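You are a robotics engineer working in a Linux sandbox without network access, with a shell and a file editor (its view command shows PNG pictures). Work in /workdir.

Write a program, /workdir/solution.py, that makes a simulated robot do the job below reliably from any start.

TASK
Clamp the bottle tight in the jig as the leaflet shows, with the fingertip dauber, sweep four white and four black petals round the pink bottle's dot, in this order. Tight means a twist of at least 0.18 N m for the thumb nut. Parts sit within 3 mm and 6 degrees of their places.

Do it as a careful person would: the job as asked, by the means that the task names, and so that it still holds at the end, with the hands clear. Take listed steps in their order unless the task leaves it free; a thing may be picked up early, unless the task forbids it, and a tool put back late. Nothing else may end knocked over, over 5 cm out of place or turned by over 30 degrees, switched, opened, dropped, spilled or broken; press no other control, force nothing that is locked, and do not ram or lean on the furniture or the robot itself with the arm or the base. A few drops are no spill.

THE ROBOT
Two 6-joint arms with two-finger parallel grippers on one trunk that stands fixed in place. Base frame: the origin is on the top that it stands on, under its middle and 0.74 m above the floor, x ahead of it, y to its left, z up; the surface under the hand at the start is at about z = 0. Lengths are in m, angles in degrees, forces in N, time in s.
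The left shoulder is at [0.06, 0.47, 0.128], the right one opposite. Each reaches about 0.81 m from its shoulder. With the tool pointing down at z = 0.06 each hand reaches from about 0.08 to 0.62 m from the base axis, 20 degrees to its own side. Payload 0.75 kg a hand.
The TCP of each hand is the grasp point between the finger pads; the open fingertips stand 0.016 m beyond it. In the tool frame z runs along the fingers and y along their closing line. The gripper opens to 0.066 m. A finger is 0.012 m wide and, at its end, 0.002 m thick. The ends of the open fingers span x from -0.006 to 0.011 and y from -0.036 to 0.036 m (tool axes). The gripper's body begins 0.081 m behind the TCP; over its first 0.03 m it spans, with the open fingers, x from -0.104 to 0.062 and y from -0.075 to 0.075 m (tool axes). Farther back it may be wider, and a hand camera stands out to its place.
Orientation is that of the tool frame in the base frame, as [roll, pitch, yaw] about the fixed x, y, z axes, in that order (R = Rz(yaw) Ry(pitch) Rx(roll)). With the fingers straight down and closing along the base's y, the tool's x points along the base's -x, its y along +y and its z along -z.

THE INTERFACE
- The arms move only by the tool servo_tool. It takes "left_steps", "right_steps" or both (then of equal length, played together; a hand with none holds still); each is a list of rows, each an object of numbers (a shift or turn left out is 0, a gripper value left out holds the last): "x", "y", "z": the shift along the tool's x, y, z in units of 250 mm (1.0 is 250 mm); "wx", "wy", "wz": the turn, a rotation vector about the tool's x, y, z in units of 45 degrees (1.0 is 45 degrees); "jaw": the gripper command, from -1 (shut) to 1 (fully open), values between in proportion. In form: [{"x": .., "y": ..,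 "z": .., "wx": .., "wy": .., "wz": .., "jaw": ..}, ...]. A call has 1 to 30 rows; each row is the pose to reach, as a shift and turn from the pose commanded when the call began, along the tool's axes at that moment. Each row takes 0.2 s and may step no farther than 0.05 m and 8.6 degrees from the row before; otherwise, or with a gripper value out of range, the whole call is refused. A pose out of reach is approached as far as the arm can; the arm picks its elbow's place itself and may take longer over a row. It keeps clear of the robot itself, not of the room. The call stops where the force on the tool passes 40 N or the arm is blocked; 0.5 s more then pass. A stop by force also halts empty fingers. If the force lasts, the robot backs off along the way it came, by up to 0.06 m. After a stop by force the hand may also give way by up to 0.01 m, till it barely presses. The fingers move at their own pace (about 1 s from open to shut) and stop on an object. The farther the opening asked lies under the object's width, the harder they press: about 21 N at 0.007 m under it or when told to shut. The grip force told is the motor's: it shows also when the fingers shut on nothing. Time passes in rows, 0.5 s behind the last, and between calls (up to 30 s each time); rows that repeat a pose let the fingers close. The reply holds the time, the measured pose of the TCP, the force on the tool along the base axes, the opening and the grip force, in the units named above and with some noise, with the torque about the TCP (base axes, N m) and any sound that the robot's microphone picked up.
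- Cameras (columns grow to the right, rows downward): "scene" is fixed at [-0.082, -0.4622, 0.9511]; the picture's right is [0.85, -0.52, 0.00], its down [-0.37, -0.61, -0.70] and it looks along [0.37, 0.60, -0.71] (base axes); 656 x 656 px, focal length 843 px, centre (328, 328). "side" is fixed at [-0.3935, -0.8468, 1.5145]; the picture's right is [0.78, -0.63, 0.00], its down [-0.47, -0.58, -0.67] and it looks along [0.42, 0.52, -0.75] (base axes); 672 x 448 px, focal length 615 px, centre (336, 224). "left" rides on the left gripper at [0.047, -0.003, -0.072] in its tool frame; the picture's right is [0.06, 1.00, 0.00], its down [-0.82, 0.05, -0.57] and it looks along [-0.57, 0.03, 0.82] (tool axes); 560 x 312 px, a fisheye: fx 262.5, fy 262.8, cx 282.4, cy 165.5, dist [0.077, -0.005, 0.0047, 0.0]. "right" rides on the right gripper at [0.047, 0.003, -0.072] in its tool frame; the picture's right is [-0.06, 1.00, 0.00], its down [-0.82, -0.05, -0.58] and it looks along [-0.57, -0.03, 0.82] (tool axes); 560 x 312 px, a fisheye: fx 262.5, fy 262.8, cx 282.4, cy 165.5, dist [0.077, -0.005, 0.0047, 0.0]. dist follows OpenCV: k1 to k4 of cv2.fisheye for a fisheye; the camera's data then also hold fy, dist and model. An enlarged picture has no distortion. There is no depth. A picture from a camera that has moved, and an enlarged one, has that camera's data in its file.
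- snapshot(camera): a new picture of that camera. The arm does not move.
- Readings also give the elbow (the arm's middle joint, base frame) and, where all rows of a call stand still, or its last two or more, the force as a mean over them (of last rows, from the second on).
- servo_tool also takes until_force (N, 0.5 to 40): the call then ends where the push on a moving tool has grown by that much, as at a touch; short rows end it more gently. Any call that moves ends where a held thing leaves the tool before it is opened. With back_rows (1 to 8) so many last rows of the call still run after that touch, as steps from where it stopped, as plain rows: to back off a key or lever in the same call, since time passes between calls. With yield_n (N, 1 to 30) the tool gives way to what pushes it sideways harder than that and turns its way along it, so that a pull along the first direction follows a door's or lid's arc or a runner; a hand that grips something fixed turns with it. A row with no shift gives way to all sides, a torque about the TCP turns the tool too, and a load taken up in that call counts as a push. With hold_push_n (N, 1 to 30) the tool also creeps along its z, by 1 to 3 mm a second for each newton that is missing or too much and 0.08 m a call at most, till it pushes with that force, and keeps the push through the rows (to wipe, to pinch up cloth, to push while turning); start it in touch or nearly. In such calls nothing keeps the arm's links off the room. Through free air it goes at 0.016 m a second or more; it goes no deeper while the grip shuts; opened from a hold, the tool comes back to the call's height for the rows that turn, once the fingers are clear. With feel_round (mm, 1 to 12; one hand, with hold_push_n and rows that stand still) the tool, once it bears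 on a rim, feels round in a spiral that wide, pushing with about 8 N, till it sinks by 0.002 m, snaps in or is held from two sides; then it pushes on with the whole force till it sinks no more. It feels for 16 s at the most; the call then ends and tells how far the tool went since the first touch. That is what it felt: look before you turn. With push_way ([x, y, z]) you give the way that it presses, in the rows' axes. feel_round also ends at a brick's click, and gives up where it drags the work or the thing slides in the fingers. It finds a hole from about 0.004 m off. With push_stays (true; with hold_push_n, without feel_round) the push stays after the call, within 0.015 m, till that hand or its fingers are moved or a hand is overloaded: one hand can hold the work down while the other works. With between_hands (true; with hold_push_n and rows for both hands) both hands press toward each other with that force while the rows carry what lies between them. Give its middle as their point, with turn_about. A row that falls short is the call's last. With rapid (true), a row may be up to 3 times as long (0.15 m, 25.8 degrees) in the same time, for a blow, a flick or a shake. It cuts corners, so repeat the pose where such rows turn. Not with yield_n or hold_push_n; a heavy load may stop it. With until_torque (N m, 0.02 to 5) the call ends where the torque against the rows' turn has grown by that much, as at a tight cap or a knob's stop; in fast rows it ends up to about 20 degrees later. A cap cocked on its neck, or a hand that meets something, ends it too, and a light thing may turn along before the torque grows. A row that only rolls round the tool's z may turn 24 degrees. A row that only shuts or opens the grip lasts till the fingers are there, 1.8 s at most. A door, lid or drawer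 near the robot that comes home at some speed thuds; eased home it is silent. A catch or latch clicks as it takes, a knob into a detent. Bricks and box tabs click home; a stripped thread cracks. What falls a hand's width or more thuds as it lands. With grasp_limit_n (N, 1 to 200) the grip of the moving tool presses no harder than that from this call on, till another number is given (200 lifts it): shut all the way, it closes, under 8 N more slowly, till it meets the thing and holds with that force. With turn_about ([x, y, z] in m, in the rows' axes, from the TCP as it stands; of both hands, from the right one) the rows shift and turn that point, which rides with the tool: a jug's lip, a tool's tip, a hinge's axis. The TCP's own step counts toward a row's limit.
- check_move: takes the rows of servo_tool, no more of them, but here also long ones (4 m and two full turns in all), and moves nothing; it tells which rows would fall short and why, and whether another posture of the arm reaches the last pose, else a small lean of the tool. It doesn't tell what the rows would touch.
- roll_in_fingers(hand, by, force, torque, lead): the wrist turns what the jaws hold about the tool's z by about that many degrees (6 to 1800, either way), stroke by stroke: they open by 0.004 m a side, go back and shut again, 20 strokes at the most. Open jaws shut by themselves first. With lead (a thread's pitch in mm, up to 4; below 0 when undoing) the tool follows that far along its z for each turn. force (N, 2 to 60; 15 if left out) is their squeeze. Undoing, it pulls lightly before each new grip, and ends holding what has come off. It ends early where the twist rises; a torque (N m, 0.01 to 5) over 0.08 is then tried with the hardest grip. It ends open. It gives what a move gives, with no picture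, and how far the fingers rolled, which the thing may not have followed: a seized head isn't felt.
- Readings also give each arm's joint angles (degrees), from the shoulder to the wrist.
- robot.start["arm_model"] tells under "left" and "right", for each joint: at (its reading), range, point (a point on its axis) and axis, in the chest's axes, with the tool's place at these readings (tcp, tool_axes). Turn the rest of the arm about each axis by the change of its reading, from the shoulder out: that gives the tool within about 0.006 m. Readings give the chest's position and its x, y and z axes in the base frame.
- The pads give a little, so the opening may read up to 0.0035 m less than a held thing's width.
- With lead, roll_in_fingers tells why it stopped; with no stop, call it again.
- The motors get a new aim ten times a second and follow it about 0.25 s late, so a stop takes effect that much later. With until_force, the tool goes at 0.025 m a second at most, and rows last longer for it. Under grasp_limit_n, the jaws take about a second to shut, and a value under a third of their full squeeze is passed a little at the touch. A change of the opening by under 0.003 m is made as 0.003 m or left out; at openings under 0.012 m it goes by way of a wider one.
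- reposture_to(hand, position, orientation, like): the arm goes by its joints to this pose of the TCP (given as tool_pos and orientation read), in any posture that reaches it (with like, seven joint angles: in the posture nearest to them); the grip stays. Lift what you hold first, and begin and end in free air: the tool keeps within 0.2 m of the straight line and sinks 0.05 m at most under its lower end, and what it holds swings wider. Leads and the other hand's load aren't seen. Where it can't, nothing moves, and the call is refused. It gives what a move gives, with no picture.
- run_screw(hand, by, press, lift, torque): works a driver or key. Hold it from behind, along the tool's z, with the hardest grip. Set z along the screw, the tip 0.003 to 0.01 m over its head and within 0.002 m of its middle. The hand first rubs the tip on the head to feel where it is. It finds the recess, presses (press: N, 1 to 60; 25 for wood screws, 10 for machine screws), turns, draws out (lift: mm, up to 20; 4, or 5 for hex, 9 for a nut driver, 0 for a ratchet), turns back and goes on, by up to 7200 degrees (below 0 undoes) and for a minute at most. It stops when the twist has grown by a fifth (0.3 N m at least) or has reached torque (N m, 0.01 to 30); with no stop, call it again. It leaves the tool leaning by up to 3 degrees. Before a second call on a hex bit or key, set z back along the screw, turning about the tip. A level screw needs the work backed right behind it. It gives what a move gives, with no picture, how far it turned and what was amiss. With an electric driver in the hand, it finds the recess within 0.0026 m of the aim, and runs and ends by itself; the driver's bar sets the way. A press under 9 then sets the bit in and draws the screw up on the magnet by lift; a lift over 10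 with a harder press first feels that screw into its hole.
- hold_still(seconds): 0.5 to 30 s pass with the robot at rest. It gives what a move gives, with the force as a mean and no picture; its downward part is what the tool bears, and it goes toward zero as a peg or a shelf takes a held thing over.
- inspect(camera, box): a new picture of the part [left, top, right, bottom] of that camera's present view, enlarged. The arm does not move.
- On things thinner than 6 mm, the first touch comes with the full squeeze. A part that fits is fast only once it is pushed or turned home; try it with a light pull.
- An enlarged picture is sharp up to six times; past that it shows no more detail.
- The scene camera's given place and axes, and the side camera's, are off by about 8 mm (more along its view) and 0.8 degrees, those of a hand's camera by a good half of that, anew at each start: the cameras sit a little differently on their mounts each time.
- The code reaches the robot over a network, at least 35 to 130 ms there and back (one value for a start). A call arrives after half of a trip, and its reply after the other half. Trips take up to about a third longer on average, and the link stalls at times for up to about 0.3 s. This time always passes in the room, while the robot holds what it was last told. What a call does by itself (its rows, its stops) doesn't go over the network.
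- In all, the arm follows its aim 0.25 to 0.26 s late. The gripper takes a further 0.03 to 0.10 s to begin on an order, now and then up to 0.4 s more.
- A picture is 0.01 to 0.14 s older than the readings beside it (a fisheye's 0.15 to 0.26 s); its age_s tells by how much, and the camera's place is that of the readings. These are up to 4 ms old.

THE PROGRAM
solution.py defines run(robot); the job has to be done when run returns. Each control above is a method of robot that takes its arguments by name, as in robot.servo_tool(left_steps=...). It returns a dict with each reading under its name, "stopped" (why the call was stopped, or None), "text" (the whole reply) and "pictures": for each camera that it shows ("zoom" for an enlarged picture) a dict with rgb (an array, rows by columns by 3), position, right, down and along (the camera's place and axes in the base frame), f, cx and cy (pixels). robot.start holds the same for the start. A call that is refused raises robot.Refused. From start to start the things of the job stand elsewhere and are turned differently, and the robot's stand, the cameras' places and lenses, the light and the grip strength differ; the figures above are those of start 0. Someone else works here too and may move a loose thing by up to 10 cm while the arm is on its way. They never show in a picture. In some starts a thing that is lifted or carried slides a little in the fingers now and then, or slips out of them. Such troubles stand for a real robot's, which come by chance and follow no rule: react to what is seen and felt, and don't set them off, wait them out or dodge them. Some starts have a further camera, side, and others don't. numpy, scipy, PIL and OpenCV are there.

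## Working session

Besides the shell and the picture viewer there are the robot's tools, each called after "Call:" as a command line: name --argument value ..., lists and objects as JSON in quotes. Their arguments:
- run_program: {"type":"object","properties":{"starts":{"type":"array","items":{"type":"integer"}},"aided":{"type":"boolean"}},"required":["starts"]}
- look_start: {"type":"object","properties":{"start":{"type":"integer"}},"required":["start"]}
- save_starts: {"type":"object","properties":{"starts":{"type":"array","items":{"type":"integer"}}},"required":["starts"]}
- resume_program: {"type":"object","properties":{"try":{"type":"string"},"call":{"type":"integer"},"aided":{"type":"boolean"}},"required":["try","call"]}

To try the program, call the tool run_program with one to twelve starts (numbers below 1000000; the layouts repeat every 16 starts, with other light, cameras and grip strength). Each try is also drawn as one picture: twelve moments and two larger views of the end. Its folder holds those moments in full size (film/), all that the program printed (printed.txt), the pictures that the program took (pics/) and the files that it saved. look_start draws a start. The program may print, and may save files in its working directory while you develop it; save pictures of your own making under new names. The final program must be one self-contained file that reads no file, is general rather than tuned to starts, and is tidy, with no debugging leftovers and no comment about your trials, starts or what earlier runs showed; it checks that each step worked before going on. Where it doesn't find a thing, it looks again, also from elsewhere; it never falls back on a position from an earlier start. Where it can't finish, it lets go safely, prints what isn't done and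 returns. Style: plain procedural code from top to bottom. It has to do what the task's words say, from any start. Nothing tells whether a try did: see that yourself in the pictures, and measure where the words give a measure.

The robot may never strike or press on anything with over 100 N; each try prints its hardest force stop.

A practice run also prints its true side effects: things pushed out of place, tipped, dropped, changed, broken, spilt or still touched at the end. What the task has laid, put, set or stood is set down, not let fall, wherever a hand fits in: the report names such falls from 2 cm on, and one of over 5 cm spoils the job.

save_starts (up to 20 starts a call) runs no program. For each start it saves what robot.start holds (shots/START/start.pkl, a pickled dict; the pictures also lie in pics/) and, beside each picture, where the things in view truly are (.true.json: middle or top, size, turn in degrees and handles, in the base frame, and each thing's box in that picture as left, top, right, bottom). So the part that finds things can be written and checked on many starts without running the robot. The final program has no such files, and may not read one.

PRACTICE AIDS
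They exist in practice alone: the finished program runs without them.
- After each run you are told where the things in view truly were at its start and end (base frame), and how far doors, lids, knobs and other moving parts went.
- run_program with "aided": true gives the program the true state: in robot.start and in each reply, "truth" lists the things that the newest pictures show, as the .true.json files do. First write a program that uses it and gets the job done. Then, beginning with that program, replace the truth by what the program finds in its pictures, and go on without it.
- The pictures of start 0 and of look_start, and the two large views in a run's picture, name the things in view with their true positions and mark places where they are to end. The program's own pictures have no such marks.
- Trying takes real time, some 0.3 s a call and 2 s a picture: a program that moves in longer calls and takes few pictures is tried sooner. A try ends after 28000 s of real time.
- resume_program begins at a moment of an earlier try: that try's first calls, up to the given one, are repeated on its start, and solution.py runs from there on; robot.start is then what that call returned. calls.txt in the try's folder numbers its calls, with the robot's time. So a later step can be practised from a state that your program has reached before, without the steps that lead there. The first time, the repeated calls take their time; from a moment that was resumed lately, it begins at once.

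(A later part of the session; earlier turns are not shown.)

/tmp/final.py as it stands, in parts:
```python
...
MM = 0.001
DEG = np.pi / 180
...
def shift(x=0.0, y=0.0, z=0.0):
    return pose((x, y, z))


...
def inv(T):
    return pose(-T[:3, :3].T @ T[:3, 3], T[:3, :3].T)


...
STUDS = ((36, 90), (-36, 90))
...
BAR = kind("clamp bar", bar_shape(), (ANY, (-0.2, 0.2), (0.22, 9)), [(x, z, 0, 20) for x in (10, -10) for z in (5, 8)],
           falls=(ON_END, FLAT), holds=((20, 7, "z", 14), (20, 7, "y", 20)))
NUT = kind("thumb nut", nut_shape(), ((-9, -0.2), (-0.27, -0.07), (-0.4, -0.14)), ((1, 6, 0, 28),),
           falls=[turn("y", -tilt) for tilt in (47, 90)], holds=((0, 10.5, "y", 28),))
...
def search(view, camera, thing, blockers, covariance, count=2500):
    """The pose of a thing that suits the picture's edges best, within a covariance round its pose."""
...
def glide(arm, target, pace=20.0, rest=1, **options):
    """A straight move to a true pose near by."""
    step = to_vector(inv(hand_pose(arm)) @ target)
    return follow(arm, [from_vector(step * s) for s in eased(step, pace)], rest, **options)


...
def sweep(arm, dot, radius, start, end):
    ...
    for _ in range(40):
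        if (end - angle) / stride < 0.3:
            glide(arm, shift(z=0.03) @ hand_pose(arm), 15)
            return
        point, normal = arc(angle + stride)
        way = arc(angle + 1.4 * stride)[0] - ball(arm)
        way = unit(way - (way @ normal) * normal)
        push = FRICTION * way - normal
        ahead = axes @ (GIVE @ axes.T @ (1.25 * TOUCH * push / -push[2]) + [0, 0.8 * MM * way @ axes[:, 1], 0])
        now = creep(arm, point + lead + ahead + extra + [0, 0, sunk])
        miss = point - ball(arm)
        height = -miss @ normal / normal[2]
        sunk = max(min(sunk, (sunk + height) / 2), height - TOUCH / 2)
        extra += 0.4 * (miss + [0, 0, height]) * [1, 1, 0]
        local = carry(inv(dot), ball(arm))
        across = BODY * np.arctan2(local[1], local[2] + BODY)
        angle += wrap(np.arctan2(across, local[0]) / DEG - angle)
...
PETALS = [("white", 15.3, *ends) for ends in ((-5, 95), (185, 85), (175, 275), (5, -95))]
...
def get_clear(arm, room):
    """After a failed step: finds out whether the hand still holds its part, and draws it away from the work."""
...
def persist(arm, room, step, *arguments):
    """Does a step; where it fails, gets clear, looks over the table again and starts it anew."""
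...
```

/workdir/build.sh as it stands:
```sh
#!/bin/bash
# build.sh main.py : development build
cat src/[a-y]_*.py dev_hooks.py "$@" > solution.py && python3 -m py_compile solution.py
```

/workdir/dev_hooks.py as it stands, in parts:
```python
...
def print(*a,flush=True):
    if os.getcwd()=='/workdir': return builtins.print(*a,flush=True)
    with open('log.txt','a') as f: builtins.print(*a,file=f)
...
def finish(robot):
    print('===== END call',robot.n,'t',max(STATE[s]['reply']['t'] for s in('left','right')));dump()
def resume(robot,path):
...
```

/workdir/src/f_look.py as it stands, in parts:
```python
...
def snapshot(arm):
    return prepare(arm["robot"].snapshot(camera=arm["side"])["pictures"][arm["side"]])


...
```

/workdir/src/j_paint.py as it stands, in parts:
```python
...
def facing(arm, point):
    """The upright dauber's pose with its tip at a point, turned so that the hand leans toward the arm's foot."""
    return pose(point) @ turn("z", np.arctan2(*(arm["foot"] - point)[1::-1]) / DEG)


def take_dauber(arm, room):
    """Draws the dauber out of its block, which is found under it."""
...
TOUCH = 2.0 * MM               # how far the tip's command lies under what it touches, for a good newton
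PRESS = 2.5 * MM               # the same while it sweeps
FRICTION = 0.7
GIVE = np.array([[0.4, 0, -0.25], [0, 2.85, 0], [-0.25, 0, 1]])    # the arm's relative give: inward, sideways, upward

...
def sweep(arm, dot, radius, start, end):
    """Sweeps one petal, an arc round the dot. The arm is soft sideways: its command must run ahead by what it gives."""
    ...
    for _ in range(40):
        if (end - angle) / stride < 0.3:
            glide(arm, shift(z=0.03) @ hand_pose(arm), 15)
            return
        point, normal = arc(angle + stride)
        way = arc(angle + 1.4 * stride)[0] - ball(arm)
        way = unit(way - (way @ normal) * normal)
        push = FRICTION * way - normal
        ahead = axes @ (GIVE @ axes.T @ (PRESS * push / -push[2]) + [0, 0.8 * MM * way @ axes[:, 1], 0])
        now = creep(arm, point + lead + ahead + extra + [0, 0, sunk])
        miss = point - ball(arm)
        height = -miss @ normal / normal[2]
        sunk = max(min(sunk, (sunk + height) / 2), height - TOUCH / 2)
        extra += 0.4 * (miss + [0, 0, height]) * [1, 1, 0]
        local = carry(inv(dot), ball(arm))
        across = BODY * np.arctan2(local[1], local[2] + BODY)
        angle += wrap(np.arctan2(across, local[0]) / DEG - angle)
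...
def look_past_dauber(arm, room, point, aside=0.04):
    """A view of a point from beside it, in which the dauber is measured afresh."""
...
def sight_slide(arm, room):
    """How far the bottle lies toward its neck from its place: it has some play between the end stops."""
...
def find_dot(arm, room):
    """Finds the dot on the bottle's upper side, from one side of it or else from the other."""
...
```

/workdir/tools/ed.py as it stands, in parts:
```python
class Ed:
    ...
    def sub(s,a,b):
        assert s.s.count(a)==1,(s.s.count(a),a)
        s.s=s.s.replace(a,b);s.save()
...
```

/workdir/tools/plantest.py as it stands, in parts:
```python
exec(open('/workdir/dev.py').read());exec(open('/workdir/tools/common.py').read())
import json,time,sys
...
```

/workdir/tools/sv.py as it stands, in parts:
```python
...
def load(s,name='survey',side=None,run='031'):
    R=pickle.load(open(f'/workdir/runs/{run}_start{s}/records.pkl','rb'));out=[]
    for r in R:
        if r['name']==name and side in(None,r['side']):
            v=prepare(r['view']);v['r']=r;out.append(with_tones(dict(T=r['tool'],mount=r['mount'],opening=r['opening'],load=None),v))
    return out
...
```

Call:
run_program --starts '[40,41,42,43,44,45,46,47,48,49,50,51]'

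```text
start 40: the program ran to its end; ended at 1767 s after 1350 calls; force stops 0; side effects: none; picture: runs/059_start40/film.png
truly, at the start (base frame, m): bottle saddle middle [0.156, 0.187, 0.023], turned -94.0 degrees; end stop middle [0.43, 0.485, 0.043], turned -90.0 degrees; bottle saddle middle [0.477, 0.555, 0.023], turned -106.0 degrees; end stop middle [0.43, 0.385, 0.043], turned -90.0 degrees; neck rest middle [0.292, 0.385, 0.037], turned -86.0 degrees; clamp bar middle [0.29, 0.554, 0.007], turned -53.0 degrees; pink bottle middle [0.43, 0.1, 0.04], turned 0.0 degrees; thumb nut middle [0.078, 0.33, 0.009], turned -169.0 degrees; thumb nut middle [0.351, 0.058, 0.009], turned -117.0 degrees; fingertip dauber middle [0.432, -0.125, 0.05], turned -90.0 degrees; drying rack middle [0.28, -0.285, 0.014], turned -90.0 degrees; resin palette middle [0.429, -0.293, 0.008], turned 75.0 degrees; drying rack leaflet middle [0.624, -0.335, 0.133], turned -90.0 degrees
truly, at the end (base frame, m): bottle saddle middle [0.275, 0.005, 0.029], turned -90.0 degrees; end stop middle [0.275, -0.045, 0.045], turned -90.0 degrees; bottle saddle middle [0.275, 0.095, 0.029], turned 90.0 degrees; end stop middle [0.275, 0.264, 0.045], turned -90.0 degrees; neck rest middle [0.276, 0.201, 0.055], turned -90.0 degrees; clamp bar middle [0.276, 0.199, 0.099], turned -90.0 degrees; pink bottle middle [0.275, 0.112, 0.073], turned 0.0 degrees; thumb nut middle [0.311, 0.2, 0.115], turned -145.0 degrees; thumb nut middle [0.239, 0.2, 0.115], turned -16.0 degrees; fingertip dauber middle [0.429, -0.127, 0.05], turned -91.0 degrees; drying rack middle [0.28, -0.285, 0.014], turned -90.0 degrees; resin palette middle [0.434, -0.289, 0.008], turned 74.0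 degrees; drying rack leaflet middle [0.624, -0.335, 0.133], turned -90.0 degrees
The bottle is clamped and the petals are painted.

start 41: the program ran to its end; ended at 1781 s after 1315 calls; force stops 0; side effects: none; picture: runs/059_start41/film.png
truly, at the start (base frame, m): bottle saddle middle [0.424, 0.276, 0.023], turned 97.0 degrees; end stop middle [0.43, 0.485, 0.043], turned -90.0 degrees; bottle saddle middle [0.43, 0.335, 0.027], turned -90.0 degrees; end stop middle [0.43, 0.385, 0.043], turned -90.0 degrees; neck rest middle [0.331, 0.392, 0.037], turned 45.0 degrees; clamp bar middle [0.242, 0.548, 0.007], turned 87.0 degrees; pink bottle middle [0.43, 0.1, 0.04], turned 0.0 degrees; thumb nut middle [0.142, 0.25, 0.009], turned 7.0 degrees; thumb nut middle [0.314, 0.491, 0.009], turned 43.0 degrees; fingertip dauber middle [0.432, -0.125, 0.05], turned -90.0 degrees; drying rack middle [0.28, -0.285, 0.014], turned -90.0 degrees; resin palette middle [0.437, -0.267, 0.008], turned 56.0 degrees; drying rack leaflet middle [0.624, -0.335, 0.133], turned -90.0 degrees; jig leaflet middle [0.607, 0.113, 0.133], turned -90.0 degrees
truly, at the end (base frame, m): bottle saddle middle [0.275, 0.005, 0.029], turned 90.0 degrees; end stop middle [0.275, -0.045, 0.045], turned -90.0 degrees; bottle saddle middle [0.275, 0.095, 0.029], turned -90.0 degrees; end stop middle [0.275, 0.264, 0.045], turned -90.0 degrees; neck rest middle [0.276, 0.2, 0.055], turned 90.0 degrees; clamp bar middle [0.275, 0.2, 0.099], turned -90.0 degrees; pink bottle middle [0.275, 0.112, 0.073], turned 0.0 degrees; thumb nut middle [0.239, 0.2, 0.115], turned 19.0 degrees; thumb nut middle [0.311, 0.2, 0.115], turned -20.0 degrees; fingertip dauber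 middle [0.43, -0.127, 0.05], turned -90.0 degrees; drying rack middle [0.28, -0.285, 0.014], turned -90.0 degrees; resin palette middle [0.444, -0.263, 0.008], turned 56.0 degrees; drying rack leaflet middle [0.624, -0.335, 0.133], turned -90.0 degrees; jig leaflet middle [0.607, 0.113, 0.133], turned -90.0 degrees
Trouble: the clamp bar is not where it was
The bottle is clamped and the petals are painted.

start 42: the program ran to its end; ended at 1625 s after 1265 calls; force stops 0; side effects: none; picture: runs/059_start42/film.png
truly, at the start (base frame, m): bottle saddle middle [0.312, 0.414, 0.023], turned 21.0 degrees; end stop middle [0.43, 0.485, 0.043], turned -90.0 degrees; bottle saddle middle [0.146, 0.332, 0.023], turned -2.0 degrees; end stop middle [0.43, 0.385, 0.043], turned -90.0 degrees; neck rest middle [0.37, 0.556, 0.037], turned -18.0 degrees; clamp bar middle [0.455, 0.57, 0.007], turned -131.0 degrees; pink bottle middle [0.43, 0.1, 0.04], turned 0.0 degrees; thumb nut middle [0.243, 0.563, 0.009], turned 66.0 degrees; thumb nut middle [0.3, 0.337, 0.009], turned 48.0 degrees; fingertip dauber middle [0.432, -0.125, 0.05], turned -90.0 degrees; drying rack middle [0.28, -0.285, 0.014], turned -90.0 degrees; resin palette middle [0.433, -0.262, 0.008], turned 104.0 degrees; drying rack leaflet middle [0.624, -0.335, 0.133], turned -90.0 degrees; jig leaflet middle [0.61, 0.108, 0.133], turned -93.0 degrees
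truly, at the end (base frame, m): bottle saddle middle [0.275, 0.005, 0.029], turned 90.0 degrees; end stop middle [0.275, -0.044, 0.045], turned -90.0 degrees; bottle saddle middle [0.275, 0.095, 0.029], turned 90.0 degrees; end stop middle [0.275, 0.264, 0.045], turned -90.0 degrees; neck rest middle [0.275, 0.2, 0.055], turned -89.0 degrees; clamp bar middle [0.275, 0.2, 0.099], turned -90.0 degrees; pink bottle middle [0.275, 0.11, 0.073], turned 0.0 degrees; thumb nut middle [0.311, 0.2, 0.115], turned 138.0 degrees; thumb nut middle [0.239, 0.2, 0.115], turned -33.0 degrees; fingertip dauber middle [0.432, -0.124, 0.05], turned -93.0 degrees; drying rack middle [0.28, -0.285, 0.014], turned -90.0 degrees; resin palette middle [0.434, -0.259, 0.008], turned 104.0 degrees; drying rack leaflet middle [0.624, -0.335, 0.133], turned -90.0 degrees; jig leaflet middle [0.61, 0.108, 0.133], turned -93.0 degrees
The bottle is clamped and the petals are painted.

start 43: the program ran to its end; ended at 1702 s after 1369 calls; force stops 0; side effects: none; picture: runs/059_start43/film.png
truly, at the start (base frame, m): bottle saddle middle [0.509, 0.554, 0.023], turned -126.0 degrees; end stop middle [0.43, 0.485, 0.043], turned -90.0 degrees; bottle saddle middle [0.276, 0.453, 0.023], turned 148.0 degrees; end stop middle [0.43, 0.385, 0.043], turned -90.0 degrees; neck rest middle [0.33, 0.314, 0.037], turned 25.0 degrees; clamp bar middle [0.08, 0.225, 0.007], turned -15.0 degrees; pink bottle middle [0.43, 0.1, 0.04], turned 0.0 degrees; thumb nut middle [0.418, 0.275, 0.009], turned 76.0 degrees; thumb nut middle [0.212, 0.525, 0.009], turned 169.0 degrees; fingertip dauber middle [0.432, -0.125, 0.05], turned -90.0 degrees; drying rack middle [0.28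, -0.285, 0.014], turned -90.0 degrees; resin palette middle [0.447, -0.266, 0.008], turned 112.0 degrees; drying rack leaflet middle [0.624, -0.335, 0.133], turned -90.0 degrees
truly, at the end (base frame, m): bottle saddle middle [0.275, 0.095, 0.029], turned 90.0 degrees; end stop middle [0.275, -0.046, 0.045], turned -90.0 degrees; bottle saddle middle [0.275, 0.005, 0.029], turned 90.0 degrees; end stop middle [0.275, 0.264, 0.045], turned -90.0 degrees; neck rest middle [0.274, 0.199, 0.055], turned 90.0 degrees; clamp bar middle [0.274, 0.2, 0.099], turned 90.0 degrees; pink bottle middle [0.275, 0.112, 0.073], turned 0.0 degrees; thumb nut middle [0.311, 0.2, 0.115], turned 39.0 degrees; thumb nut middle [0.239, 0.2, 0.115], turned 48.0 degrees; fingertip dauber middle [0.429, -0.126, 0.05], turned -93.0 degrees; drying rack middle [0.28, -0.285, 0.014], turned -90.0 degrees; resin palette middle [0.45, -0.262, 0.008], turned 111.0 degrees; drying rack leaflet middle [0.624, -0.335, 0.133], turned -90.0 degrees
The bottle is clamped and the petals are painted.

start 44: the program ran to its end; ended at 1962 s after 1381 calls; force stops 0; side effects: none; picture: runs/059_start44/film.png
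truly, at the start (base frame, m): bottle saddle middle [0.423, 0.564, 0.023], turned -116.0 degrees; end stop middle [0.43, 0.485, 0.043], turned -90.0 degrees; bottle saddle middle [0.259, 0.381, 0.023], turned -17.0 degrees; end stop middle [0.43, 0.385, 0.043], turned -90.0 degrees; neck rest middle [0.351, 0.299, 0.037], turned -112.0 degrees; clamp bar middle [0.316, 0.535, 0.007], turned -94.0 degrees; pink bottle middle [0.43, 0.1, 0.04], turned 0.0 degrees; thumb nut middle [0.258, 0.476, 0.009], turned 143.0 degrees; thumb nut middle [0.354, 0.102, 0.009], turned -43.0 degrees; fingertip dauber middle [0.432, -0.125, 0.05], turned -90.0 degrees; drying rack middle [0.28, -0.285, 0.014], turned -90.0 degrees; resin palette middle [0.424, -0.28, 0.008], turned 89.0 degrees; drying rack leaflet middle [0.624, -0.335, 0.133], turned -90.0 degrees
truly, at the end (base frame, m): bottle saddle middle [0.275, 0.095, 0.029], turned 90.0 degrees; end stop middle [0.275, -0.045, 0.045], turned -90.0 degrees; bottle saddle middle [0.275, 0.005, 0.029], turned 90.0 degrees; end stop middle [0.275, 0.264, 0.045], turned -90.0 degrees; neck rest middle [0.274, 0.2, 0.055], turned -90.0 degrees; clamp bar middle [0.275, 0.201, 0.099], turned -90.0 degrees; pink bottle middle [0.275, 0.113, 0.073], turned 0.0 degrees; thumb nut middle [0.239, 0.2, 0.115], turned 47.0 degrees; thumb nut middle [0.311, 0.2, 0.115], turned 43.0 degrees; fingertip dauber middle [0.431, -0.126, 0.05], turned -92.0 degrees; drying rack middle [0.28, -0.285, 0.014], turned -90.0 degrees; resin palette middle [0.427, -0.276, 0.008], turned 90.0 degrees; drying rack leaflet middle [0.624, -0.335, 0.133], turned -90.0 degrees
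Trouble: the end stop does not sit right
Trouble: a pose is out of the left arm's reach
Trouble: a pose is out of the left arm's reach
The bottle is clamped and the petals are painted.

start 45: the program ran to its end; ended at 1869 s after 1446 calls; force stops 0; side effects: none; picture: runs/059_start45/film.png
truly, at the start (base frame, m): bottle saddle middle [0.11, 0.187, 0.023], turned 165.0 degrees; end stop middle [0.43, 0.485, 0.043], turned -90.0 degrees; bottle saddle middle [0.357, 0.26, 0.023], turned -4.0 degrees; end stop middle [0.43, 0.385, 0.043], turned -90.0 degrees; neck rest middle [0.228, 0.434, 0.037], turned -103.0 degrees; clamp bar middle [0.27, 0.537, 0.007], turned 31.0 degrees; pink bottle middle [0.43, 0.1, 0.04], turned 0.0 degrees; thumb nut middle [0.494, 0.538, 0.009], turned -174.0 degrees; thumb nut middle [0.453, 0.289, 0.009], turned 67.0 degrees; fingertip dauber middle [0.432, -0.125, 0.05], turned -90.0 degrees; drying rack middle [0.28, -0.285, 0.014], turned -90.0 degrees; resin palette middle [0.417, -0.27, 0.008], turned 94.0 degrees; drying rack leaflet middle [0.624, -0.335, 0.133], turned -90.0 degrees
truly, at the end (base frame, m): bottle saddle middle [0.275, 0.005, 0.029], turned -90.0 degrees; end stop middle [0.275, -0.045, 0.045], turned -90.0 degrees; bottle saddle middle [0.275, 0.095, 0.029], turned 90.0 degrees; end stop middle [0.275, 0.264, 0.045], turned -90.0 degrees; neck rest middle [0.275, 0.2, 0.055], turned -90.0 degrees; clamp bar middle [0.275, 0.201, 0.099], turned 90.0 degrees; pink bottle middle [0.275, 0.111, 0.073], turned 0.0 degrees; thumb nut middle [0.239, 0.2, 0.115], turned 105.0 degrees; thumb nut middle [0.311, 0.2, 0.115], turned -128.0 degrees; fingertip dauber middle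 [0.432, -0.124, 0.05], turned -92.0 degrees; drying rack middle [0.28, -0.285, 0.014], turned -90.0 degrees; resin palette middle [0.42, -0.267, 0.008], turned 94.0 degrees; drying rack leaflet middle [0.624, -0.335, 0.133], turned -90.0 degrees
Trouble: the thumb nut is not seen on its stud
The bottle is clamped and the petals are painted.

start 46: the program ran to its end; ended at 1891 s after 1416 calls; force stops 0; side effects: none; picture: runs/059_start46/film.png
truly, at the start (base frame, m): bottle saddle middle [0.374, 0.563, 0.023], turned 175.0 degrees; end stop middle [0.43, 0.485, 0.043], turned -90.0 degrees; bottle saddle middle [0.321, 0.336, 0.023], turned -122.0 degrees; end stop middle [0.43, 0.385, 0.043], turned -90.0 degrees; neck rest middle [0.329, 0.439, 0.037], turned -63.0 degrees; clamp bar middle [0.147, 0.301, 0.007], turned -86.0 degrees; pink bottle middle [0.43, 0.1, 0.04], turned 0.0 degrees; thumb nut middle [0.235, 0.531, 0.009], turned -94.0 degrees; thumb nut middle [0.426, 0.565, 0.009], turned -12.0 degrees; fingertip dauber middle [0.432, -0.125, 0.05], turned -90.0 degrees; drying rack middle [0.28, -0.285, 0.014], turned -90.0 degrees; resin palette middle [0.425, -0.259, 0.008], turned 97.0 degrees; drying rack leaflet middle [0.624, -0.335, 0.133], turned -90.0 degrees
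truly, at the end (base frame, m): bottle saddle middle [0.275, 0.095, 0.029], turned -90.0 degrees; end stop middle [0.275, -0.045, 0.045], turned -90.0 degrees; bottle saddle middle [0.275, 0.005, 0.029], turned -90.0 degrees; end stop middle [0.275, 0.264, 0.045], turned -90.0 degrees; neck rest middle [0.275, 0.2, 0.055], turned -90.0 degrees; clamp bar middle [0.275, 0.2, 0.099], turned 90.0 degrees; pink bottle middle [0.275, 0.112, 0.073], turned 0.0 degrees; thumb nut middle [0.311, 0.2, 0.115], turned -155.0 degrees; thumb nut middle [0.239, 0.2, 0.115], turned -39.0 degrees; fingertip dauber middle [0.428, -0.126, 0.05], turned -91.0 degrees; drying rack middle [0.28, -0.285, 0.014], turned -90.0 degrees; resin palette middle [0.428, -0.255, 0.008], turned 96.0 degrees; drying rack leaflet middle [0.624, -0.335, 0.133], turned -90.0 degrees
Trouble: there is no room to take the thumb nut
Trouble: the dauber does not stand in its block
The bottle is clamped and the petals are painted.

start 47: the program ran to its end; ended at 1723 s after 1321 calls; force stops 0; side effects: none; picture: runs/059_start47/film.png
truly, at the start (base frame, m): bottle saddle middle [0.345, 0.256, 0.023], turned 168.0 degrees; end stop middle [0.43, 0.485, 0.043], turned -90.0 degrees; bottle saddle middle [0.457, 0.28, 0.023], turned 78.0 degrees; end stop middle [0.43, 0.385, 0.043], turned -90.0 degrees; neck rest middle [0.331, 0.415, 0.037], turned 21.0 degrees; clamp bar middle [0.282, 0.515, 0.007], turned -75.0 degrees; pink bottle middle [0.43, 0.1, 0.04], turned 0.0 degrees; thumb nut middle [0.142, 0.289, 0.009], turned 105.0 degrees; thumb nut middle [0.246, 0.407, 0.009], turned 159.0 degrees; fingertip dauber middle [0.432, -0.125, 0.05], turned -90.0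 degrees; drying rack middle [0.28, -0.285, 0.014], turned -90.0 degrees; resin palette middle [0.451, -0.26, 0.008], turned 92.0 degrees; drying rack leaflet middle [0.624, -0.335, 0.133], turned -90.0 degrees
truly, at the end (base frame, m): bottle saddle middle [0.275, 0.095, 0.029], turned -90.0 degrees; end stop middle [0.275, -0.045, 0.045], turned -90.0 degrees; bottle saddle middle [0.275, 0.005, 0.029], turned 90.0 degrees; end stop middle [0.275, 0.264, 0.045], turned -90.0 degrees; neck rest middle [0.275, 0.2, 0.055], turned 90.0 degrees; clamp bar middle [0.274, 0.2, 0.099], turned -90.0 degrees; pink bottle middle [0.275, 0.111, 0.073], turned 0.0 degrees; thumb nut middle [0.311, 0.2, 0.115], turned 125.0 degrees; thumb nut middle [0.239, 0.2, 0.115], turned 110.0 degrees; fingertip dauber middle [0.431, -0.124, 0.05], turned -93.0 degrees; drying rack middle [0.28, -0.285, 0.014], turned -90.0 degrees; resin palette middle [0.458, -0.256, 0.008], turned 92.0 degrees; drying rack leaflet middle [0.624, -0.335, 0.133], turned -90.0 degrees
Trouble: the left arm stopped in row 6 (left hand): the held thing left the tool
The bottle is clamped and the petals are painted.

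start 48: the program ran to its end; ended at 1728 s after 1327 calls; force stops 0; side effects: none; picture: runs/059_start48/film.png
truly, at the start (base frame, m): bottle saddle middle [0.499, 0.213, 0.023], turned 6.0 degrees; end stop middle [0.43, 0.485, 0.043], turned -90.0 degrees; bottle saddle middle [0.304, 0.399, 0.023], turned 152.0 degrees; end stop middle [0.43, 0.385, 0.043], turned -90.0 degrees; neck rest middle [0.177, 0.31, 0.037], turned -140.0 degrees; clamp bar middle [0.203, 0.471, 0.007], turned 158.0 degrees; pink bottle middle [0.43, 0.1, 0.04], turned 0.0 degrees; thumb nut middle [0.361, 0.246, 0.009], turned -58.0 degrees; thumb nut middle [0.463, 0.581, 0.009], turned -14.0 degrees; fingertip dauber middle [0.432, -0.125, 0.05], turned -90.0 degrees; drying rack middle [0.28, -0.285, 0.014], turned -90.0 degrees; resin palette middle [0.445, -0.273, 0.008], turned 82.0 degrees; drying rack leaflet middle [0.624, -0.335, 0.133], turned -90.0 degrees
truly, at the end (base frame, m): bottle saddle middle [0.275, 0.095, 0.029], turned -90.0 degrees; end stop middle [0.275, -0.044, 0.045], turned -90.0 degrees; bottle saddle middle [0.275, 0.005, 0.029], turned 90.0 degrees; end stop middle [0.275, 0.264, 0.045], turned -90.0 degrees; neck rest middle [0.275, 0.2, 0.055], turned -91.0 degrees; clamp bar middle [0.276, 0.2, 0.099], turned -90.0 degrees; pink bottle middle [0.275, 0.111, 0.073], turned 0.0 degrees; thumb nut middle [0.239, 0.2, 0.115], turned -132.0 degrees; thumb nut middle [0.311, 0.2, 0.115], turned -29.0 degrees; fingertip dauber middle [0.429, -0.127, 0.05], turned -91.0 degrees; drying rack middle [0.28, -0.285, 0.014], turned -90.0 degrees; resin palette middle [0.451, -0.27, 0.008], turned 82.0 degrees; drying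 rack leaflet middle [0.624, -0.335, 0.133], turned -90.0 degrees
The bottle is clamped and the petals are painted.

start 49: the program ran to its end; ended at 1806 s after 1391 calls; force stops 0; side effects: none; picture: runs/059_start49/film.png
truly, at the start (base frame, m): bottle saddle middle [0.369, 0.304, 0.023], turned 68.0 degrees; end stop middle [0.43, 0.485, 0.043], turned -90.0 degrees; bottle saddle middle [0.31, 0.461, 0.023], turned -38.0 degrees; end stop middle [0.43, 0.385, 0.043], turned -90.0 degrees; neck rest middle [0.462, 0.56, 0.037], turned -70.0 degrees; clamp bar middle [0.126, 0.354, 0.007], turned 116.0 degrees; pink bottle middle [0.43, 0.1, 0.04], turned 0.0 degrees; thumb nut middle [0.347, 0.161, 0.009], turned 160.0 degrees; thumb nut middle [0.326, 0.555, 0.009], turned -57.0 degrees; fingertip dauber middle [0.432, -0.125, 0.05], turned -90.0 degrees; drying rack middle [0.28, -0.285, 0.014], turned -90.0 degrees; resin palette middle [0.461, -0.279, 0.008], turned 85.0 degrees; jig leaflet middle [0.61, 0.12, 0.133], turned -93.0 degrees; drying rack leaflet middle [0.624, -0.335, 0.133], turned -90.0 degrees
truly, at the end (base frame, m): bottle saddle middle [0.275, 0.005, 0.029], turned 90.0 degrees; end stop middle [0.275, -0.045, 0.045], turned -90.0 degrees; bottle saddle middle [0.275, 0.095, 0.029], turned -90.0 degrees; end stop middle [0.275, 0.264, 0.045], turned -90.0 degrees; neck rest middle [0.275, 0.199, 0.055], turned -90.0 degrees; clamp bar middle [0.276, 0.2, 0.099], turned -90.0 degrees; pink bottle middle [0.275, 0.113, 0.073], turned 0.0 degrees; thumb nut middle [0.311, 0.2, 0.115], turned -121.0 degrees; thumb nut middle [0.239, 0.2, 0.115], turned -35.0 degrees; fingertip dauber middle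 [0.428, -0.127, 0.05], turned -92.0 degrees; drying rack middle [0.28, -0.285, 0.014], turned -90.0 degrees; resin palette middle [0.465, -0.275, 0.008], turned 85.0 degrees; jig leaflet middle [0.61, 0.12, 0.133], turned -93.0 degrees; drying rack leaflet middle [0.624, -0.335, 0.133], turned -90.0 degrees
Trouble: the dauber does not get along its petal
The bottle is clamped and the petals are painted.

start 50: the program ran to its end; ended at 1730 s after 1323 calls; force stops 0; side effects: none; picture: runs/059_start50/film.png
truly, at the start (base frame, m): bottle saddle middle [0.284, 0.468, 0.023], turned 129.0 degrees; end stop middle [0.43, 0.485, 0.043], turned -90.0 degrees; bottle saddle middle [0.357, 0.154, 0.023], turned 157.0 degrees; end stop middle [0.43, 0.385, 0.043], turned -90.0 degrees; neck rest middle [0.202, 0.376, 0.037], turned 78.0 degrees; clamp bar middle [0.388, 0.556, 0.007], turned -24.0 degrees; pink bottle middle [0.43, 0.1, 0.04], turned 0.0 degrees; thumb nut middle [0.339, 0.364, 0.009], turned 77.0 degrees; thumb nut middle [0.318, 0.53, 0.009], turned -18.0 degrees; fingertip dauber middle [0.432, -0.125, 0.05], turned -90.0 degrees; drying rack middle [0.28, -0.285, 0.014], turned -90.0 degrees; resin palette middle [0.442, -0.254, 0.008], turned 99.0 degrees; drying rack leaflet middle [0.624, -0.335, 0.133], turned -90.0 degrees
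truly, at the end (base frame, m): bottle saddle middle [0.275, 0.005, 0.029], turned 90.0 degrees; end stop middle [0.275, -0.045, 0.045], turned -90.0 degrees; bottle saddle middle [0.275, 0.095, 0.029], turned 90.0 degrees; end stop middle [0.275, 0.264, 0.045], turned -90.0 degrees; neck rest middle [0.275, 0.2, 0.055], turned 89.0 degrees; clamp bar middle [0.276, 0.2, 0.099], turned 90.0 degrees; pink bottle middle [0.275, 0.111, 0.073], turned 0.0 degrees; thumb nut middle [0.311, 0.2, 0.115], turned 56.0 degrees; thumb nut middle [0.239, 0.2, 0.115], turned -137.0 degrees; fingertip dauber middle [0.428, -0.126, 0.05], turned -91.0 degrees; drying rack middle [0.28, -0.285, 0.014], turned -90.0 degrees; resin palette middle [0.441, -0.253, 0.008], turned 101.0 degrees; drying rack leaflet middle [0.624, -0.335, 0.133], turned -90.0 degrees
The bottle is clamped and the petals are painted.

start 51: the program ran to its end; ended at 1728 s after 1390 calls; force stops 0; side effects: none; picture: runs/059_start51/film.png
truly, at the start (base frame, m): bottle saddle middle [0.354, 0.31, 0.023], turned -164.0 degrees; end stop middle [0.43, 0.485, 0.043], turned -90.0 degrees; bottle saddle middle [0.395, 0.562, 0.023], turned 116.0 degrees; end stop middle [0.43, 0.385, 0.043], turned -90.0 degrees; neck rest middle [0.314, 0.436, 0.037], turned -29.0 degrees; clamp bar middle [0.291, 0.521, 0.007], turned 86.0 degrees; pink bottle middle [0.43, 0.1, 0.04], turned 0.0 degrees; thumb nut middle [0.157, 0.269, 0.009], turned -81.0 degrees; thumb nut middle [0.168, 0.352, 0.009], turned 146.0 degrees; fingertip dauber middle [0.432, -0.125, 0.05], turned -90.0 degrees; drying rack middle [0.28, -0.285, 0.014], turned -90.0 degrees; resin palette middle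 [0.42, -0.23, 0.008], turned 93.0 degrees; drying rack leaflet middle [0.624, -0.335, 0.133], turned -90.0 degrees
truly, at the end (base frame, m): bottle saddle middle [0.275, 0.005, 0.029], turned -90.0 degrees; end stop middle [0.275, -0.045, 0.045], turned -90.0 degrees; bottle saddle middle [0.275, 0.095, 0.029], turned 90.0 degrees; end stop middle [0.275, 0.264, 0.045], turned -90.0 degrees; neck rest middle [0.275, 0.199, 0.055], turned -90.0 degrees; clamp bar middle [0.275, 0.201, 0.099], turned 90.0 degrees; pink bottle middle [0.275, 0.109, 0.073], turned 0.0 degrees; thumb nut middle [0.239, 0.2, 0.115], turned -93.0 degrees; thumb nut middle [0.311, 0.2, 0.115], turned 88.0 degrees; fingertip dauber middle [0.431, -0.123, 0.05], turned -92.0 degrees; drying rack middle [0.28, -0.285, 0.014], turned -90.0 degrees; drying rack leaflet middle [0.624, -0.335, 0.133], turned -90.0 degrees; resin palette middle [0.425, -0.226, 0.008], turned 92.0 degrees
The bottle is clamped and the petals are painted.
```

```bash
cd /workdir; cp /tmp/final.py /tmp/final_059.py; python3 - <<'EOF'
import json,glob
f=sorted(glob.glob('/workdir/shots/*/pics/*scene*.true.json'))[0]
d=json.load(open(f))
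for t in (d if isinstance(d,list) else d.get('things',d)):
    if 'bottle' in t['name'] or 'stop' in t['name']: print({k:v for k,v in t.items() if k!='box'})
EOF
cat > /tmp/e.py <<'EOF'
import sys,re; sys.path.insert(0,'/workdir/tools')
from ed import Ed
j=Ed('j_paint.py')
j.sub('(1.25 * TOUCH * push / -push[2])','(PRESS * push / -push[2])')
j.sub('FRICTION = 0.7\n','PRESS = 2.5 * MM               # the same while it sweeps\nFRICTION = 0.7\n')
EOF
python3 /tmp/e.py
cat > /tmp/x7.py <<'EOF'

def run(robot):
    global PRESS
    robot,left,right,room=resume(robot,'/workdir/runs/053_startSS/state_NN.pkl')
    arm=right
    try:
        take_dauber(arm,room)
        slide=sight_slide(arm,room)
        room['dot']=find_dot(arm,room)@shift(-slide)
        quads=[(185,85),(175,275),(95,-5),(-95,5)]   # toward the neck
        todo=[(p,a,b) for p in (2.5,1.7) for q in quads for a,b in (q,q[::-1])]*2
        while todo:
            sense=lambda t: np.sign(np.cos(t[2]*DEG)-np.cos(t[1]*DEG))
            t=next((t for t in todo if sense(t)*slide<0.5*MM),None)
            if t: todo.remove(t)
            else: t=(3.2,85,185) if slide>0 else (3.2,185,85)
            PRESS=t[0]*MM
            dot=room['dot']@shift(slide)
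            print('===== T',t)
            look_past_dauber(arm,room,dot[:3,3])
            glide(arm, facing(arm, dot[:3, 3]) @ shift(0.02, 0, 0.03) @ inv(arm["grip"]))
            try: sweep(arm,dot,15.3*MM,t[1],t[2])
            except Failed as f: print('Trouble',f);get_clear(arm,room)
            new=sight_slide(arm,room)
            print('RESULT',t,'from %.1f by %.1f'%(slide/MM,(new-slide)/MM));slide=new
            if robot.n>2400: break
    except Failed as f: print('Stopped',f)
    finally: finish(robot)
EOF
cat > /tmp/t20.py <<'EOF'
import re,sys,numpy as np
for d in sys.argv[1:]:
  rows=[]
  for blk in open(d+'/log.txt').read().split('===== T')[1:]:
    m=re.search(r'RESULT (.*)',blk)
    p=np.array([[float(x) for x in q] for q in re.findall(r'  r ([\d.]+) a (-?\d+) h (-?[\d.]+) .*lead \[ *(\S+) +(\S+) +(\S+?) *\]',blk)])
    if m and len(p): rows.append('%-40s n %2d r %.1f..%.1f  h %.1f..%.1f  lead z %.1f..%.1f |y| %.1f %s'%(m[1],len(p),p[:,0].min(),p[:,0].max(),p[:,2].min(),p[:,2].max(),p[:,5].min(),p[:,5].max(),abs(p[:,4]).max(),'TROUBLE'*('Trouble' in blk)))
  print('\n'.join(sorted(rows)))
EOF
sed 's/SS/39/; s/NN/21/' /tmp/x7.py > /tmp/x8.py; ./build.sh tools/common.py /tmp/x8.py
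```

```text
{'name': 'bottle saddle', 'centre': [0.499, 0.213, 0.023], 'size': [0.012, 0.08, 0.046], 'yaw': 6.0, 'tilt': 0, 'foot_top_z': [0.0, 0.046]}
{'name': 'end stop', 'centre': [0.43, 0.485, 0.043], 'size': [0.012, 0.05, 0.078], 'yaw': -90.0, 'tilt': 0, 'foot_top_z': [0.004, 0.082]}
{'name': 'bottle saddle', 'centre': [0.304, 0.399, 0.023], 'size': [0.012, 0.08, 0.046], 'yaw': 152.0, 'tilt': 0, 'foot_top_z': [0.0, 0.046]}
{'name': 'end stop', 'centre': [0.43, 0.385, 0.043], 'size': [0.012, 0.05, 0.078], 'yaw': -90.0, 'tilt': 0, 'foot_top_z': [0.004, 0.082]}
{'name': 'pink bottle', 'centre': [0.43, 0.1, 0.04], 'size': [0.071, 0.071, 0.29], 'yaw': 0.0, 'tilt': 90, 'foot_top_z': [0.003, 0.077]}
```

Call:
resume_program --try "053_start39" --call 891

```text
start 39: the program ran to its end; ended at 2467 s after 1337 calls; force stops 0; side effects: none; picture: runs/060_start39/film.png
truly, at the start (base frame, m): bottle saddle middle [0.32, 0.441, 0.023], turned 58.0 degrees; end stop middle [0.43, 0.485, 0.043], turned -90.0 degrees; bottle saddle middle [0.219, 0.518, 0.023], turned 6.0 degrees; end stop middle [0.43, 0.385, 0.043], turned -90.0 degrees; neck rest middle [0.122, 0.347, 0.037], turned 133.0 degrees; clamp bar middle [0.502, 0.534, 0.007], turned -178.0 degrees; pink bottle middle [0.43, 0.1, 0.04], turned 0.0 degrees; thumb nut middle [0.22, 0.357, 0.009], turned -105.0 degrees; thumb nut middle [0.167, 0.181, 0.009], turned 65.0 degrees; fingertip dauber middle [0.432, -0.125, 0.05], turned -90.0 degrees; drying rack middle [0.28, -0.285, 0.014], turned -90.0 degrees; drying rack leaflet middle [0.624, -0.335, 0.133], turned -90.0 degrees; resin palette middle [0.462, -0.232, 0.008], turned 90.0 degrees
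truly, at the end (base frame, m): bottle saddle middle [0.275, 0.005, 0.029], turned 90.0 degrees; end stop middle [0.275, -0.044, 0.045], turned -90.0 degrees; bottle saddle middle [0.275, 0.095, 0.029], turned -90.0 degrees; end stop middle [0.275, 0.264, 0.045], turned -90.0 degrees; neck rest middle [0.275, 0.2, 0.055], turned 90.0 degrees; clamp bar middle [0.276, 0.201, 0.099], turned -90.0 degrees; pink bottle middle [0.275, 0.11, 0.073], turned 0.0 degrees; thumb nut middle [0.239, 0.2, 0.115], turned -142.0 degrees; thumb nut middle [0.311, 0.2, 0.115], turned 142.0 degrees; fingertip dauber middle [0.225, -0.045, 0.204], turned -70.0 degrees; drying rack middle [0.28, -0.285, 0.014], turned -90.0 degrees; resin palette middle [0.462, -0.232, 0.008], turned 90.0 degrees
```

```bash
cd /workdir; python3 /tmp/t20.py runs/060_start39
```

```text
(1.7, -5, 95) from 0.5 by -0.3           n 16 r 14.4..17.1  h -1.4..-0.1  lead z -3.3..-1.7 |y| 9.3 
(1.7, -5, 95) from 1.0 by -0.2           n 16 r 14.6..16.7  h -0.2..0.9  lead z -3.3..-1.9 |y| 8.3 
(1.7, -95, 5) from -0.1 by 0.7           n 12 r 14.4..15.7  h 3.2..3.9  lead z -2.8..-1.6 |y| 13.4 
(1.7, -95, 5) from 0.0 by 0.7            n 14 r 14.6..16.5  h -0.6..0.1  lead z -2.8..-1.6 |y| 11.5 
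(1.7, 175, 275) from 0.2 by 0.5          n 13 r 15.0..16.3  h -0.8..0.1  lead z -3.1..-2.3 |y| 8.7 
(1.7, 175, 275) from 0.4 by 0.1          n 14 r 13.8..16.2  h 0.1..1.1  lead z -3.4..-2.4 |y| 6.5 
(1.7, 185, 85) from 0.1 by 0.4           n 13 r 14.0..17.1  h -1.2..-0.7  lead z -3.0..-1.2 |y| 6.2 
(1.7, 185, 85) from 0.3 by 0.2           n 13 r 13.9..16.9  h -0.7..0.1  lead z -3.0..-1.4 |y| 7.3 
(1.7, 275, 175) from 0.8 by -0.7         n 15 r 15.2..16.4  h -0.9..0.3  lead z -3.1..-2.2 |y| 11.5 
(1.7, 275, 175) from 0.9 by 0.0          n 15 r 14.3..16.5  h -0.3..1.2  lead z -3.3..-2.2 |y| 8.8 
(1.7, 5, -95) from 0.7 by -0.1           n 12 r 15.2..16.9  h -0.6..0.4  lead z -3.5..-2.0 |y| 7.2 
(1.7, 5, -95) from 0.8 by 0.0            n 12 r 14.5..16.4  h 0.7..1.3  lead z -3.5..-2.2 |y| 6.5 
(1.7, 85, 185) from 0.7 by -0.2          n 19 r 14.1..16.4  h -1.2..-0.4  lead z -2.9..-2.0 |y| 14.6 
(1.7, 85, 185) from 0.9 by -0.1          n 14 r 14.7..17.5  h -0.8..-0.4  lead z -2.9..-2.1 |y| 13.4 
(1.7, 95, -5) from -0.3 by 1.0           n 14 r 13.0..16.9  h -1.1..-0.3  lead z -3.2..-1.4 |y| 14.5 
(1.7, 95, -5) from 0.4 by 0.3            n 10 r 14.0..16.0  h 0.0..0.7  lead z -3.2..-1.7 |y| 6.9 
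(2.5, -5, 95) from 0.7 by -0.6           n 19 r 14.6..17.7  h -0.9..-0.1  lead z -3.0..-1.5 |y| 11.0 
(2.5, -5, 95) from 0.8 by -0.1           n 15 r 14.9..16.6  h -1.5..-0.3  lead z -2.9..-2.2 |y| 7.3 
(2.5, -95, 5) from 0.3 by 0.6            n 17 r 14.9..17.0  h -0.5..0.4  lead z -3.1..-1.4 |y| 19.4 
(2.5, -95, 5) from 0.4 by 0.7            n 10 r 14.7..17.3  h 0.1..0.8  lead z -3.4..-1.6 |y| 14.1 
(2.5, 175, 275) from -0.4 by 1.6         n 11 r 14.6..16.7  h -0.2..0.8  lead z -2.9..-2.0 |y| 13.8 
(2.5, 175, 275) from 0.4 by 0.3          n 11 r 14.2..18.6  h -0.9..-0.0  lead z -3.0..-1.4 |y| 12.7 
(2.5, 185, 85) from -1.4 by 2.9          n 15 r 13.8..19.8  h -0.5..0.5  lead z -3.1..0.1 |y| 8.1 
(2.5, 185, 85) from 0.1 by 0.4           n 14 r 14.7..16.6  h -1.7..-0.3  lead z -2.8..-1.4 |y| 6.3 
(2.5, 275, 175) from 0.7 by -0.7         n 18 r 15.0..17.5  h -1.7..-0.2  lead z -3.3..-2.0 |y| 14.4 
(2.5, 275, 175) from 1.2 by -1.9         n 18 r 14.7..16.6  h -0.8..0.8  lead z -3.3..-2.3 |y| 11.8 
(2.5, 5, -95) from 0.7 by -0.1           n 12 r 14.2..18.2  h -0.8..1.1  lead z -3.4..-0.6 |y| 9.0 
(2.5, 5, -95) from 0.7 by -0.4           n 13 r 14.6..17.2  h -0.1..1.1  lead z -3.4..-2.0 |y| 9.3 
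(2.5, 85, 185) from 0.6 by -1.0          n 12 r 15.9..17.6  h -0.3..0.1  lead z -2.4..-1.4 |y| 19.9 TROUBLE
(2.5, 85, 185) from 1.5 by -2.0          n 19 r 14.9..16.6  h -1.1..-0.3  lead z -3.2..-2.1 |y| 14.2 
(2.5, 95, -5) from -0.7 by 1.5           n 12 r 15.4..16.7  h -0.8..-0.2  lead z -2.9..-1.4 |y| 11.0 
(2.5, 95, -5) from 0.4 by 0.5            n 16 r 14.9..18.9  h -2.9..-1.3  lead z -3.5..-0.8 |y| 16.8 
(3.2, 85, 185) from 0.5 by -0.1          n 15 r 14.8..16.0  h -0.4..0.0  lead z -3.1..-2.2 |y| 9.8 
(3.2, 85, 185) from 0.6 by -0.2          n 16 r 14.9..17.0  h -0.4..0.1  lead z -2.9..-1.8 |y| 14.6 
(3.2, 85, 185) from 0.6 by -0.2          n 17 r 14.8..16.3  h -0.9..-0.3  lead z -3.1..-2.3 |y| 14.2 
(3.2, 85, 185) from 0.6 by -0.3          n 17 r 14.8..16.7  h -0.6..-0.0  lead z -2.9..-1.8 |y| 14.8 
(3.2, 85, 185) from 0.7 by -0.1          n 14 r 14.0..16.0  h -0.3..0.2  lead z -3.1..-2.2 |y| 9.4 
(3.2, 85, 185) from 0.7 by -0.8          n 20 r 14.7..17.2  h -0.4..0.2  lead z -3.0..-1.8 |y| 17.3 
(3.2, 85, 185) from 0.8 by -0.2          n 12 r 14.7..17.0  h -0.5..-0.0  lead z -3.2..-2.1 |y| 12.5 
(3.2, 85, 185) from 1.1 by -0.5          n 13 r 14.8..16.4  h -0.6..0.3  lead z -3.1..-2.1 |y| 10.8 
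```

```bash
cd /workdir; cat > /tmp/x7.py <<'EOF'

def tell(robot,what):
    p=robot.snapshot(camera='scene')
    T=sorted([t for t in p['truth'] if t['name'] in('bottle saddle','pink bottle','neck rest','end stop')],key=lambda t:t['centre'][1])
    print('TELL %-14s'%what,' | '.join('%s y%d t%d z%s'%(t['name'].split()[-1][:3],round(t['centre'][1]*1000),t['tilt'],[round(z*1000) for z in t['foot_top_z']]) for t in T))
_slb=sight_laid_bottle
def sight_laid_bottle(arm,room,bottle):
    off=_slb(arm,room,bottle);tell(arm['robot'],'laid %.1f'%(-off[0]/MM));return off
_ss=sight_slide
def sight_slide(arm,room):
    s=_ss(arm,room);tell(arm['robot'],'slide %.1f'%(s/MM));return s
def truth(*a): pass
def run(robot):
    robot,left,right,room=resume(robot,'/workdir/runs/053_startSS/state_NN.pkl')
    arm=left
    try:
        tell(robot,'begin')
        persist(arm, room, fit_bottle)
        persist(arm, room, fit_part, BAR, (0, 90, 92), 31);tell(robot,'bar')
        nuts = []
        for x, y in STUDS[::-1]:
            nuts.append(persist(arm, room, fit_part, NUT, (x, y, 113), 10))
            persist(arm, room, fasten, nuts[-1]);tell(robot,'nut')
        persist(arm, room, fasten, nuts[0]);tell(robot,'nut')
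        persist(arm, room, go_home)
        arm=right
        persist(arm, room, find_tools)
        for petal in PETALS[:4]:
            print('SHOWS',persist(arm,room,paint_petal,*petal))
        sight_slide(arm,room)
    except Failed as f: print('Stopped',f)
    finally: finish(robot)
EOF
sed 's/SS/34/; s/NN/12/' /tmp/x7.py > /tmp/x8.py; ./build.sh tools/common.py /tmp/x8.py; for s in 28 29 30 31 32 33 34 35 36 37 38 39; do echo -n "$s: "; grep -E "bottle off" runs/053_start$s/log.txt | awk '{gsub(/\[/," ");printf "%s ", $3}'; echo; done
```

```text
28: -2.25 -0.48 
29: -3.33 0.05 
30: -1.91 0.35 
31: -3.31 -0.02 
32: -1.85 0.69 
33: -0.65 
34: -3.5 -0.05 
35: 0.2 
36: -2.19 -0.49 
37: -2.23 -0.71 
38: -2.51 -0.8 
39: -2.44 0.47 
```

Call:
resume_program --try "053_start34" --call 390 --aided true

```text
start 34: the program ran to its end; ended at 1364 s after 700 calls; force stops 0; side effects: none; picture: runs/061_start34/film.png
truly, at the start (base frame, m): bottle saddle middle [0.284, 0.468, 0.023], turned 129.0 degrees; end stop middle [0.43, 0.485, 0.043], turned -90.0 degrees; bottle saddle middle [0.357, 0.154, 0.023], turned 157.0 degrees; end stop middle [0.43, 0.385, 0.043], turned -90.0 degrees; neck rest middle [0.202, 0.376, 0.037], turned 78.0 degrees; clamp bar middle [0.388, 0.556, 0.007], turned -24.0 degrees; pink bottle middle [0.43, 0.1, 0.04], turned 0.0 degrees; thumb nut middle [0.339, 0.364, 0.009], turned 77.0 degrees; thumb nut middle [0.318, 0.53, 0.009], turned -18.0 degrees; fingertip dauber middle [0.432, -0.125, 0.05], turned -90.0 degrees; drying rack middle [0.28, -0.285, 0.014], turned -90.0 degrees; resin palette middle [0.442, -0.254, 0.008], turned 99.0 degrees; jig leaflet middle [0.634, 0.118, 0.133], turned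 -90.0 degrees; drying rack leaflet middle [0.624, -0.335, 0.133], turned -90.0 degrees
truly, at the end (base frame, m): bottle saddle middle [0.275, 0.005, 0.029], turned 90.0 degrees; end stop middle [0.275, -0.045, 0.045], turned -90.0 degrees; bottle saddle middle [0.275, 0.095, 0.029], turned 90.0 degrees; end stop middle [0.275, 0.264, 0.045], turned -90.0 degrees; neck rest middle [0.274, 0.2, 0.055], turned 89.0 degrees; clamp bar middle [0.276, 0.199, 0.099], turned 90.0 degrees; pink bottle middle [0.275, 0.11, 0.073], turned 0.0 degrees; thumb nut middle [0.239, 0.2, 0.115], turned 45.0 degrees; thumb nut middle [0.311, 0.2, 0.115], turned -24.0 degrees; fingertip dauber middle [0.223, -0.052, 0.207], turned -70.0 degrees; drying rack middle [0.28, -0.285, 0.014], turned -90.0 degrees; resin palette middle [0.444, -0.253, 0.008], turned 100.0 degrees; jig leaflet middle [0.634, 0.118, 0.133], turned -90.0 degrees
```

```bash
cd /workdir; grep -E "TELL|Trouble|slid |^down|^pushed|^low" runs/061_start34/log.txt
```

```text
TELL begin          sto y-44 t0 z[6, 84] | sad y5 t0 z[6, 52] | sad y95 t0 z[6, 52] | bot y100 t90 z[3, 77] | res y200 t0 z[18, 92] | sto y264 t0 z[6, 84]
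low 7 [-1.29 -1.75 13.7  -0.44  6.98  1.03] 49.5 [-29.99   0.46]
low 3.5 [ 3.83  0.42 13.65  0.38  6.61 -0.09] 49.5 [-30.66   0.28]
low 0.8 [-0.85 -0.38  7.87 -0.02  3.36  0.5 ] 49.3 [-31.09   0.3 ]
down [-1.73  0.5   3.32  0.12  0.4  -0.2 ] 49.0 [-1.2 -0.2  2.1]
pushed [-1.52  0.86  1.88  0.22  0.3  -0.17] 49.0
TELL laid 2.2       sto y-45 t2 z[6, 84] | sad y5 t0 z[6, 52] | sad y95 t0 z[6, 52] | bot y111 t89 z[35, 111] | res y200 t0 z[18, 92] | sto y264 t0 z[6, 84]
slid [-0.39  0.65  1.25  0.17 -0.28  0.45] [-3.4  6.5 -0.4]
TELL laid 0.2       sto y-45 t2 z[6, 84] | sad y5 t0 z[6, 52] | sad y95 t0 z[6, 52] | bot y109 t89 z[34, 111] | res y200 t0 z[18, 92] | sto y264 t0 z[6, 84]
TELL bar            sto y-45 t2 z[6, 84] | sad y5 t0 z[6, 52] | sad y95 t0 z[6, 52] | bot y109 t89 z[34, 111] | res y200 t0 z[18, 92] | sto y264 t0 z[6, 84]
TELL nut            sto y-45 t2 z[6, 84] | sad y5 t0 z[6, 52] | sad y95 t0 z[6, 52] | bot y109 t89 z[34, 111] | res y200 t0 z[18, 92] | sto y264 t0 z[6, 84]
TELL nut            sto y-45 t2 z[6, 84] | sad y5 t0 z[6, 52] | sad y95 t0 z[6, 52] | bot y109 t89 z[34, 111] | res y200 t0 z[18, 92] | sto y264 t0 z[6, 84]
TELL nut            sto y-45 t2 z[6, 84] | sad y5 t0 z[6, 52] | sad y95 t0 z[6, 52] | bot y109 t89 z[34, 111] | res y200 t0 z[18, 92] | sto y264 t0 z[6, 84]
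TELL slide -0.7     sto y-45 t2 z[6, 84] | sad y5 t0 z[6, 52] | sad y95 t0 z[6, 52] | bot y109 t89 z[34, 111] | res y200 t0 z[18, 92] | sto y264 t0 z[6, 84]
TELL slide -1.2     sto y-45 t2 z[6, 84] | sad y5 t0 z[6, 52] | sad y95 t0 z[6, 52] | bot y109 t89 z[35, 111] | res y200 t0 z[18, 92] | sto y264 t0 z[6, 84]
TELL slide -0.5     sto y-45 t2 z[6, 84] | sad y5 t0 z[6, 52] | sad y95 t0 z[6, 52] | bot y110 t89 z[35, 111] | res y200 t0 z[18, 92] | sto y264 t0 z[6, 84]
TELL slide -0.2     sto y-45 t2 z[6, 84] | sad y5 t0 z[6, 52] | sad y95 t0 z[6, 52] | bot y110 t89 z[35, 110] | res y200 t0 z[18, 92] | sto y264 t0 z[6, 84]
TELL slide -0.5     sto y-45 t2 z[6, 84] | sad y5 t0 z[6, 52] | sad y95 t0 z[6, 52] | bot y110 t89 z[35, 110] | res y200 t0 z[18, 92] | sto y264 t0 z[6, 84]
```

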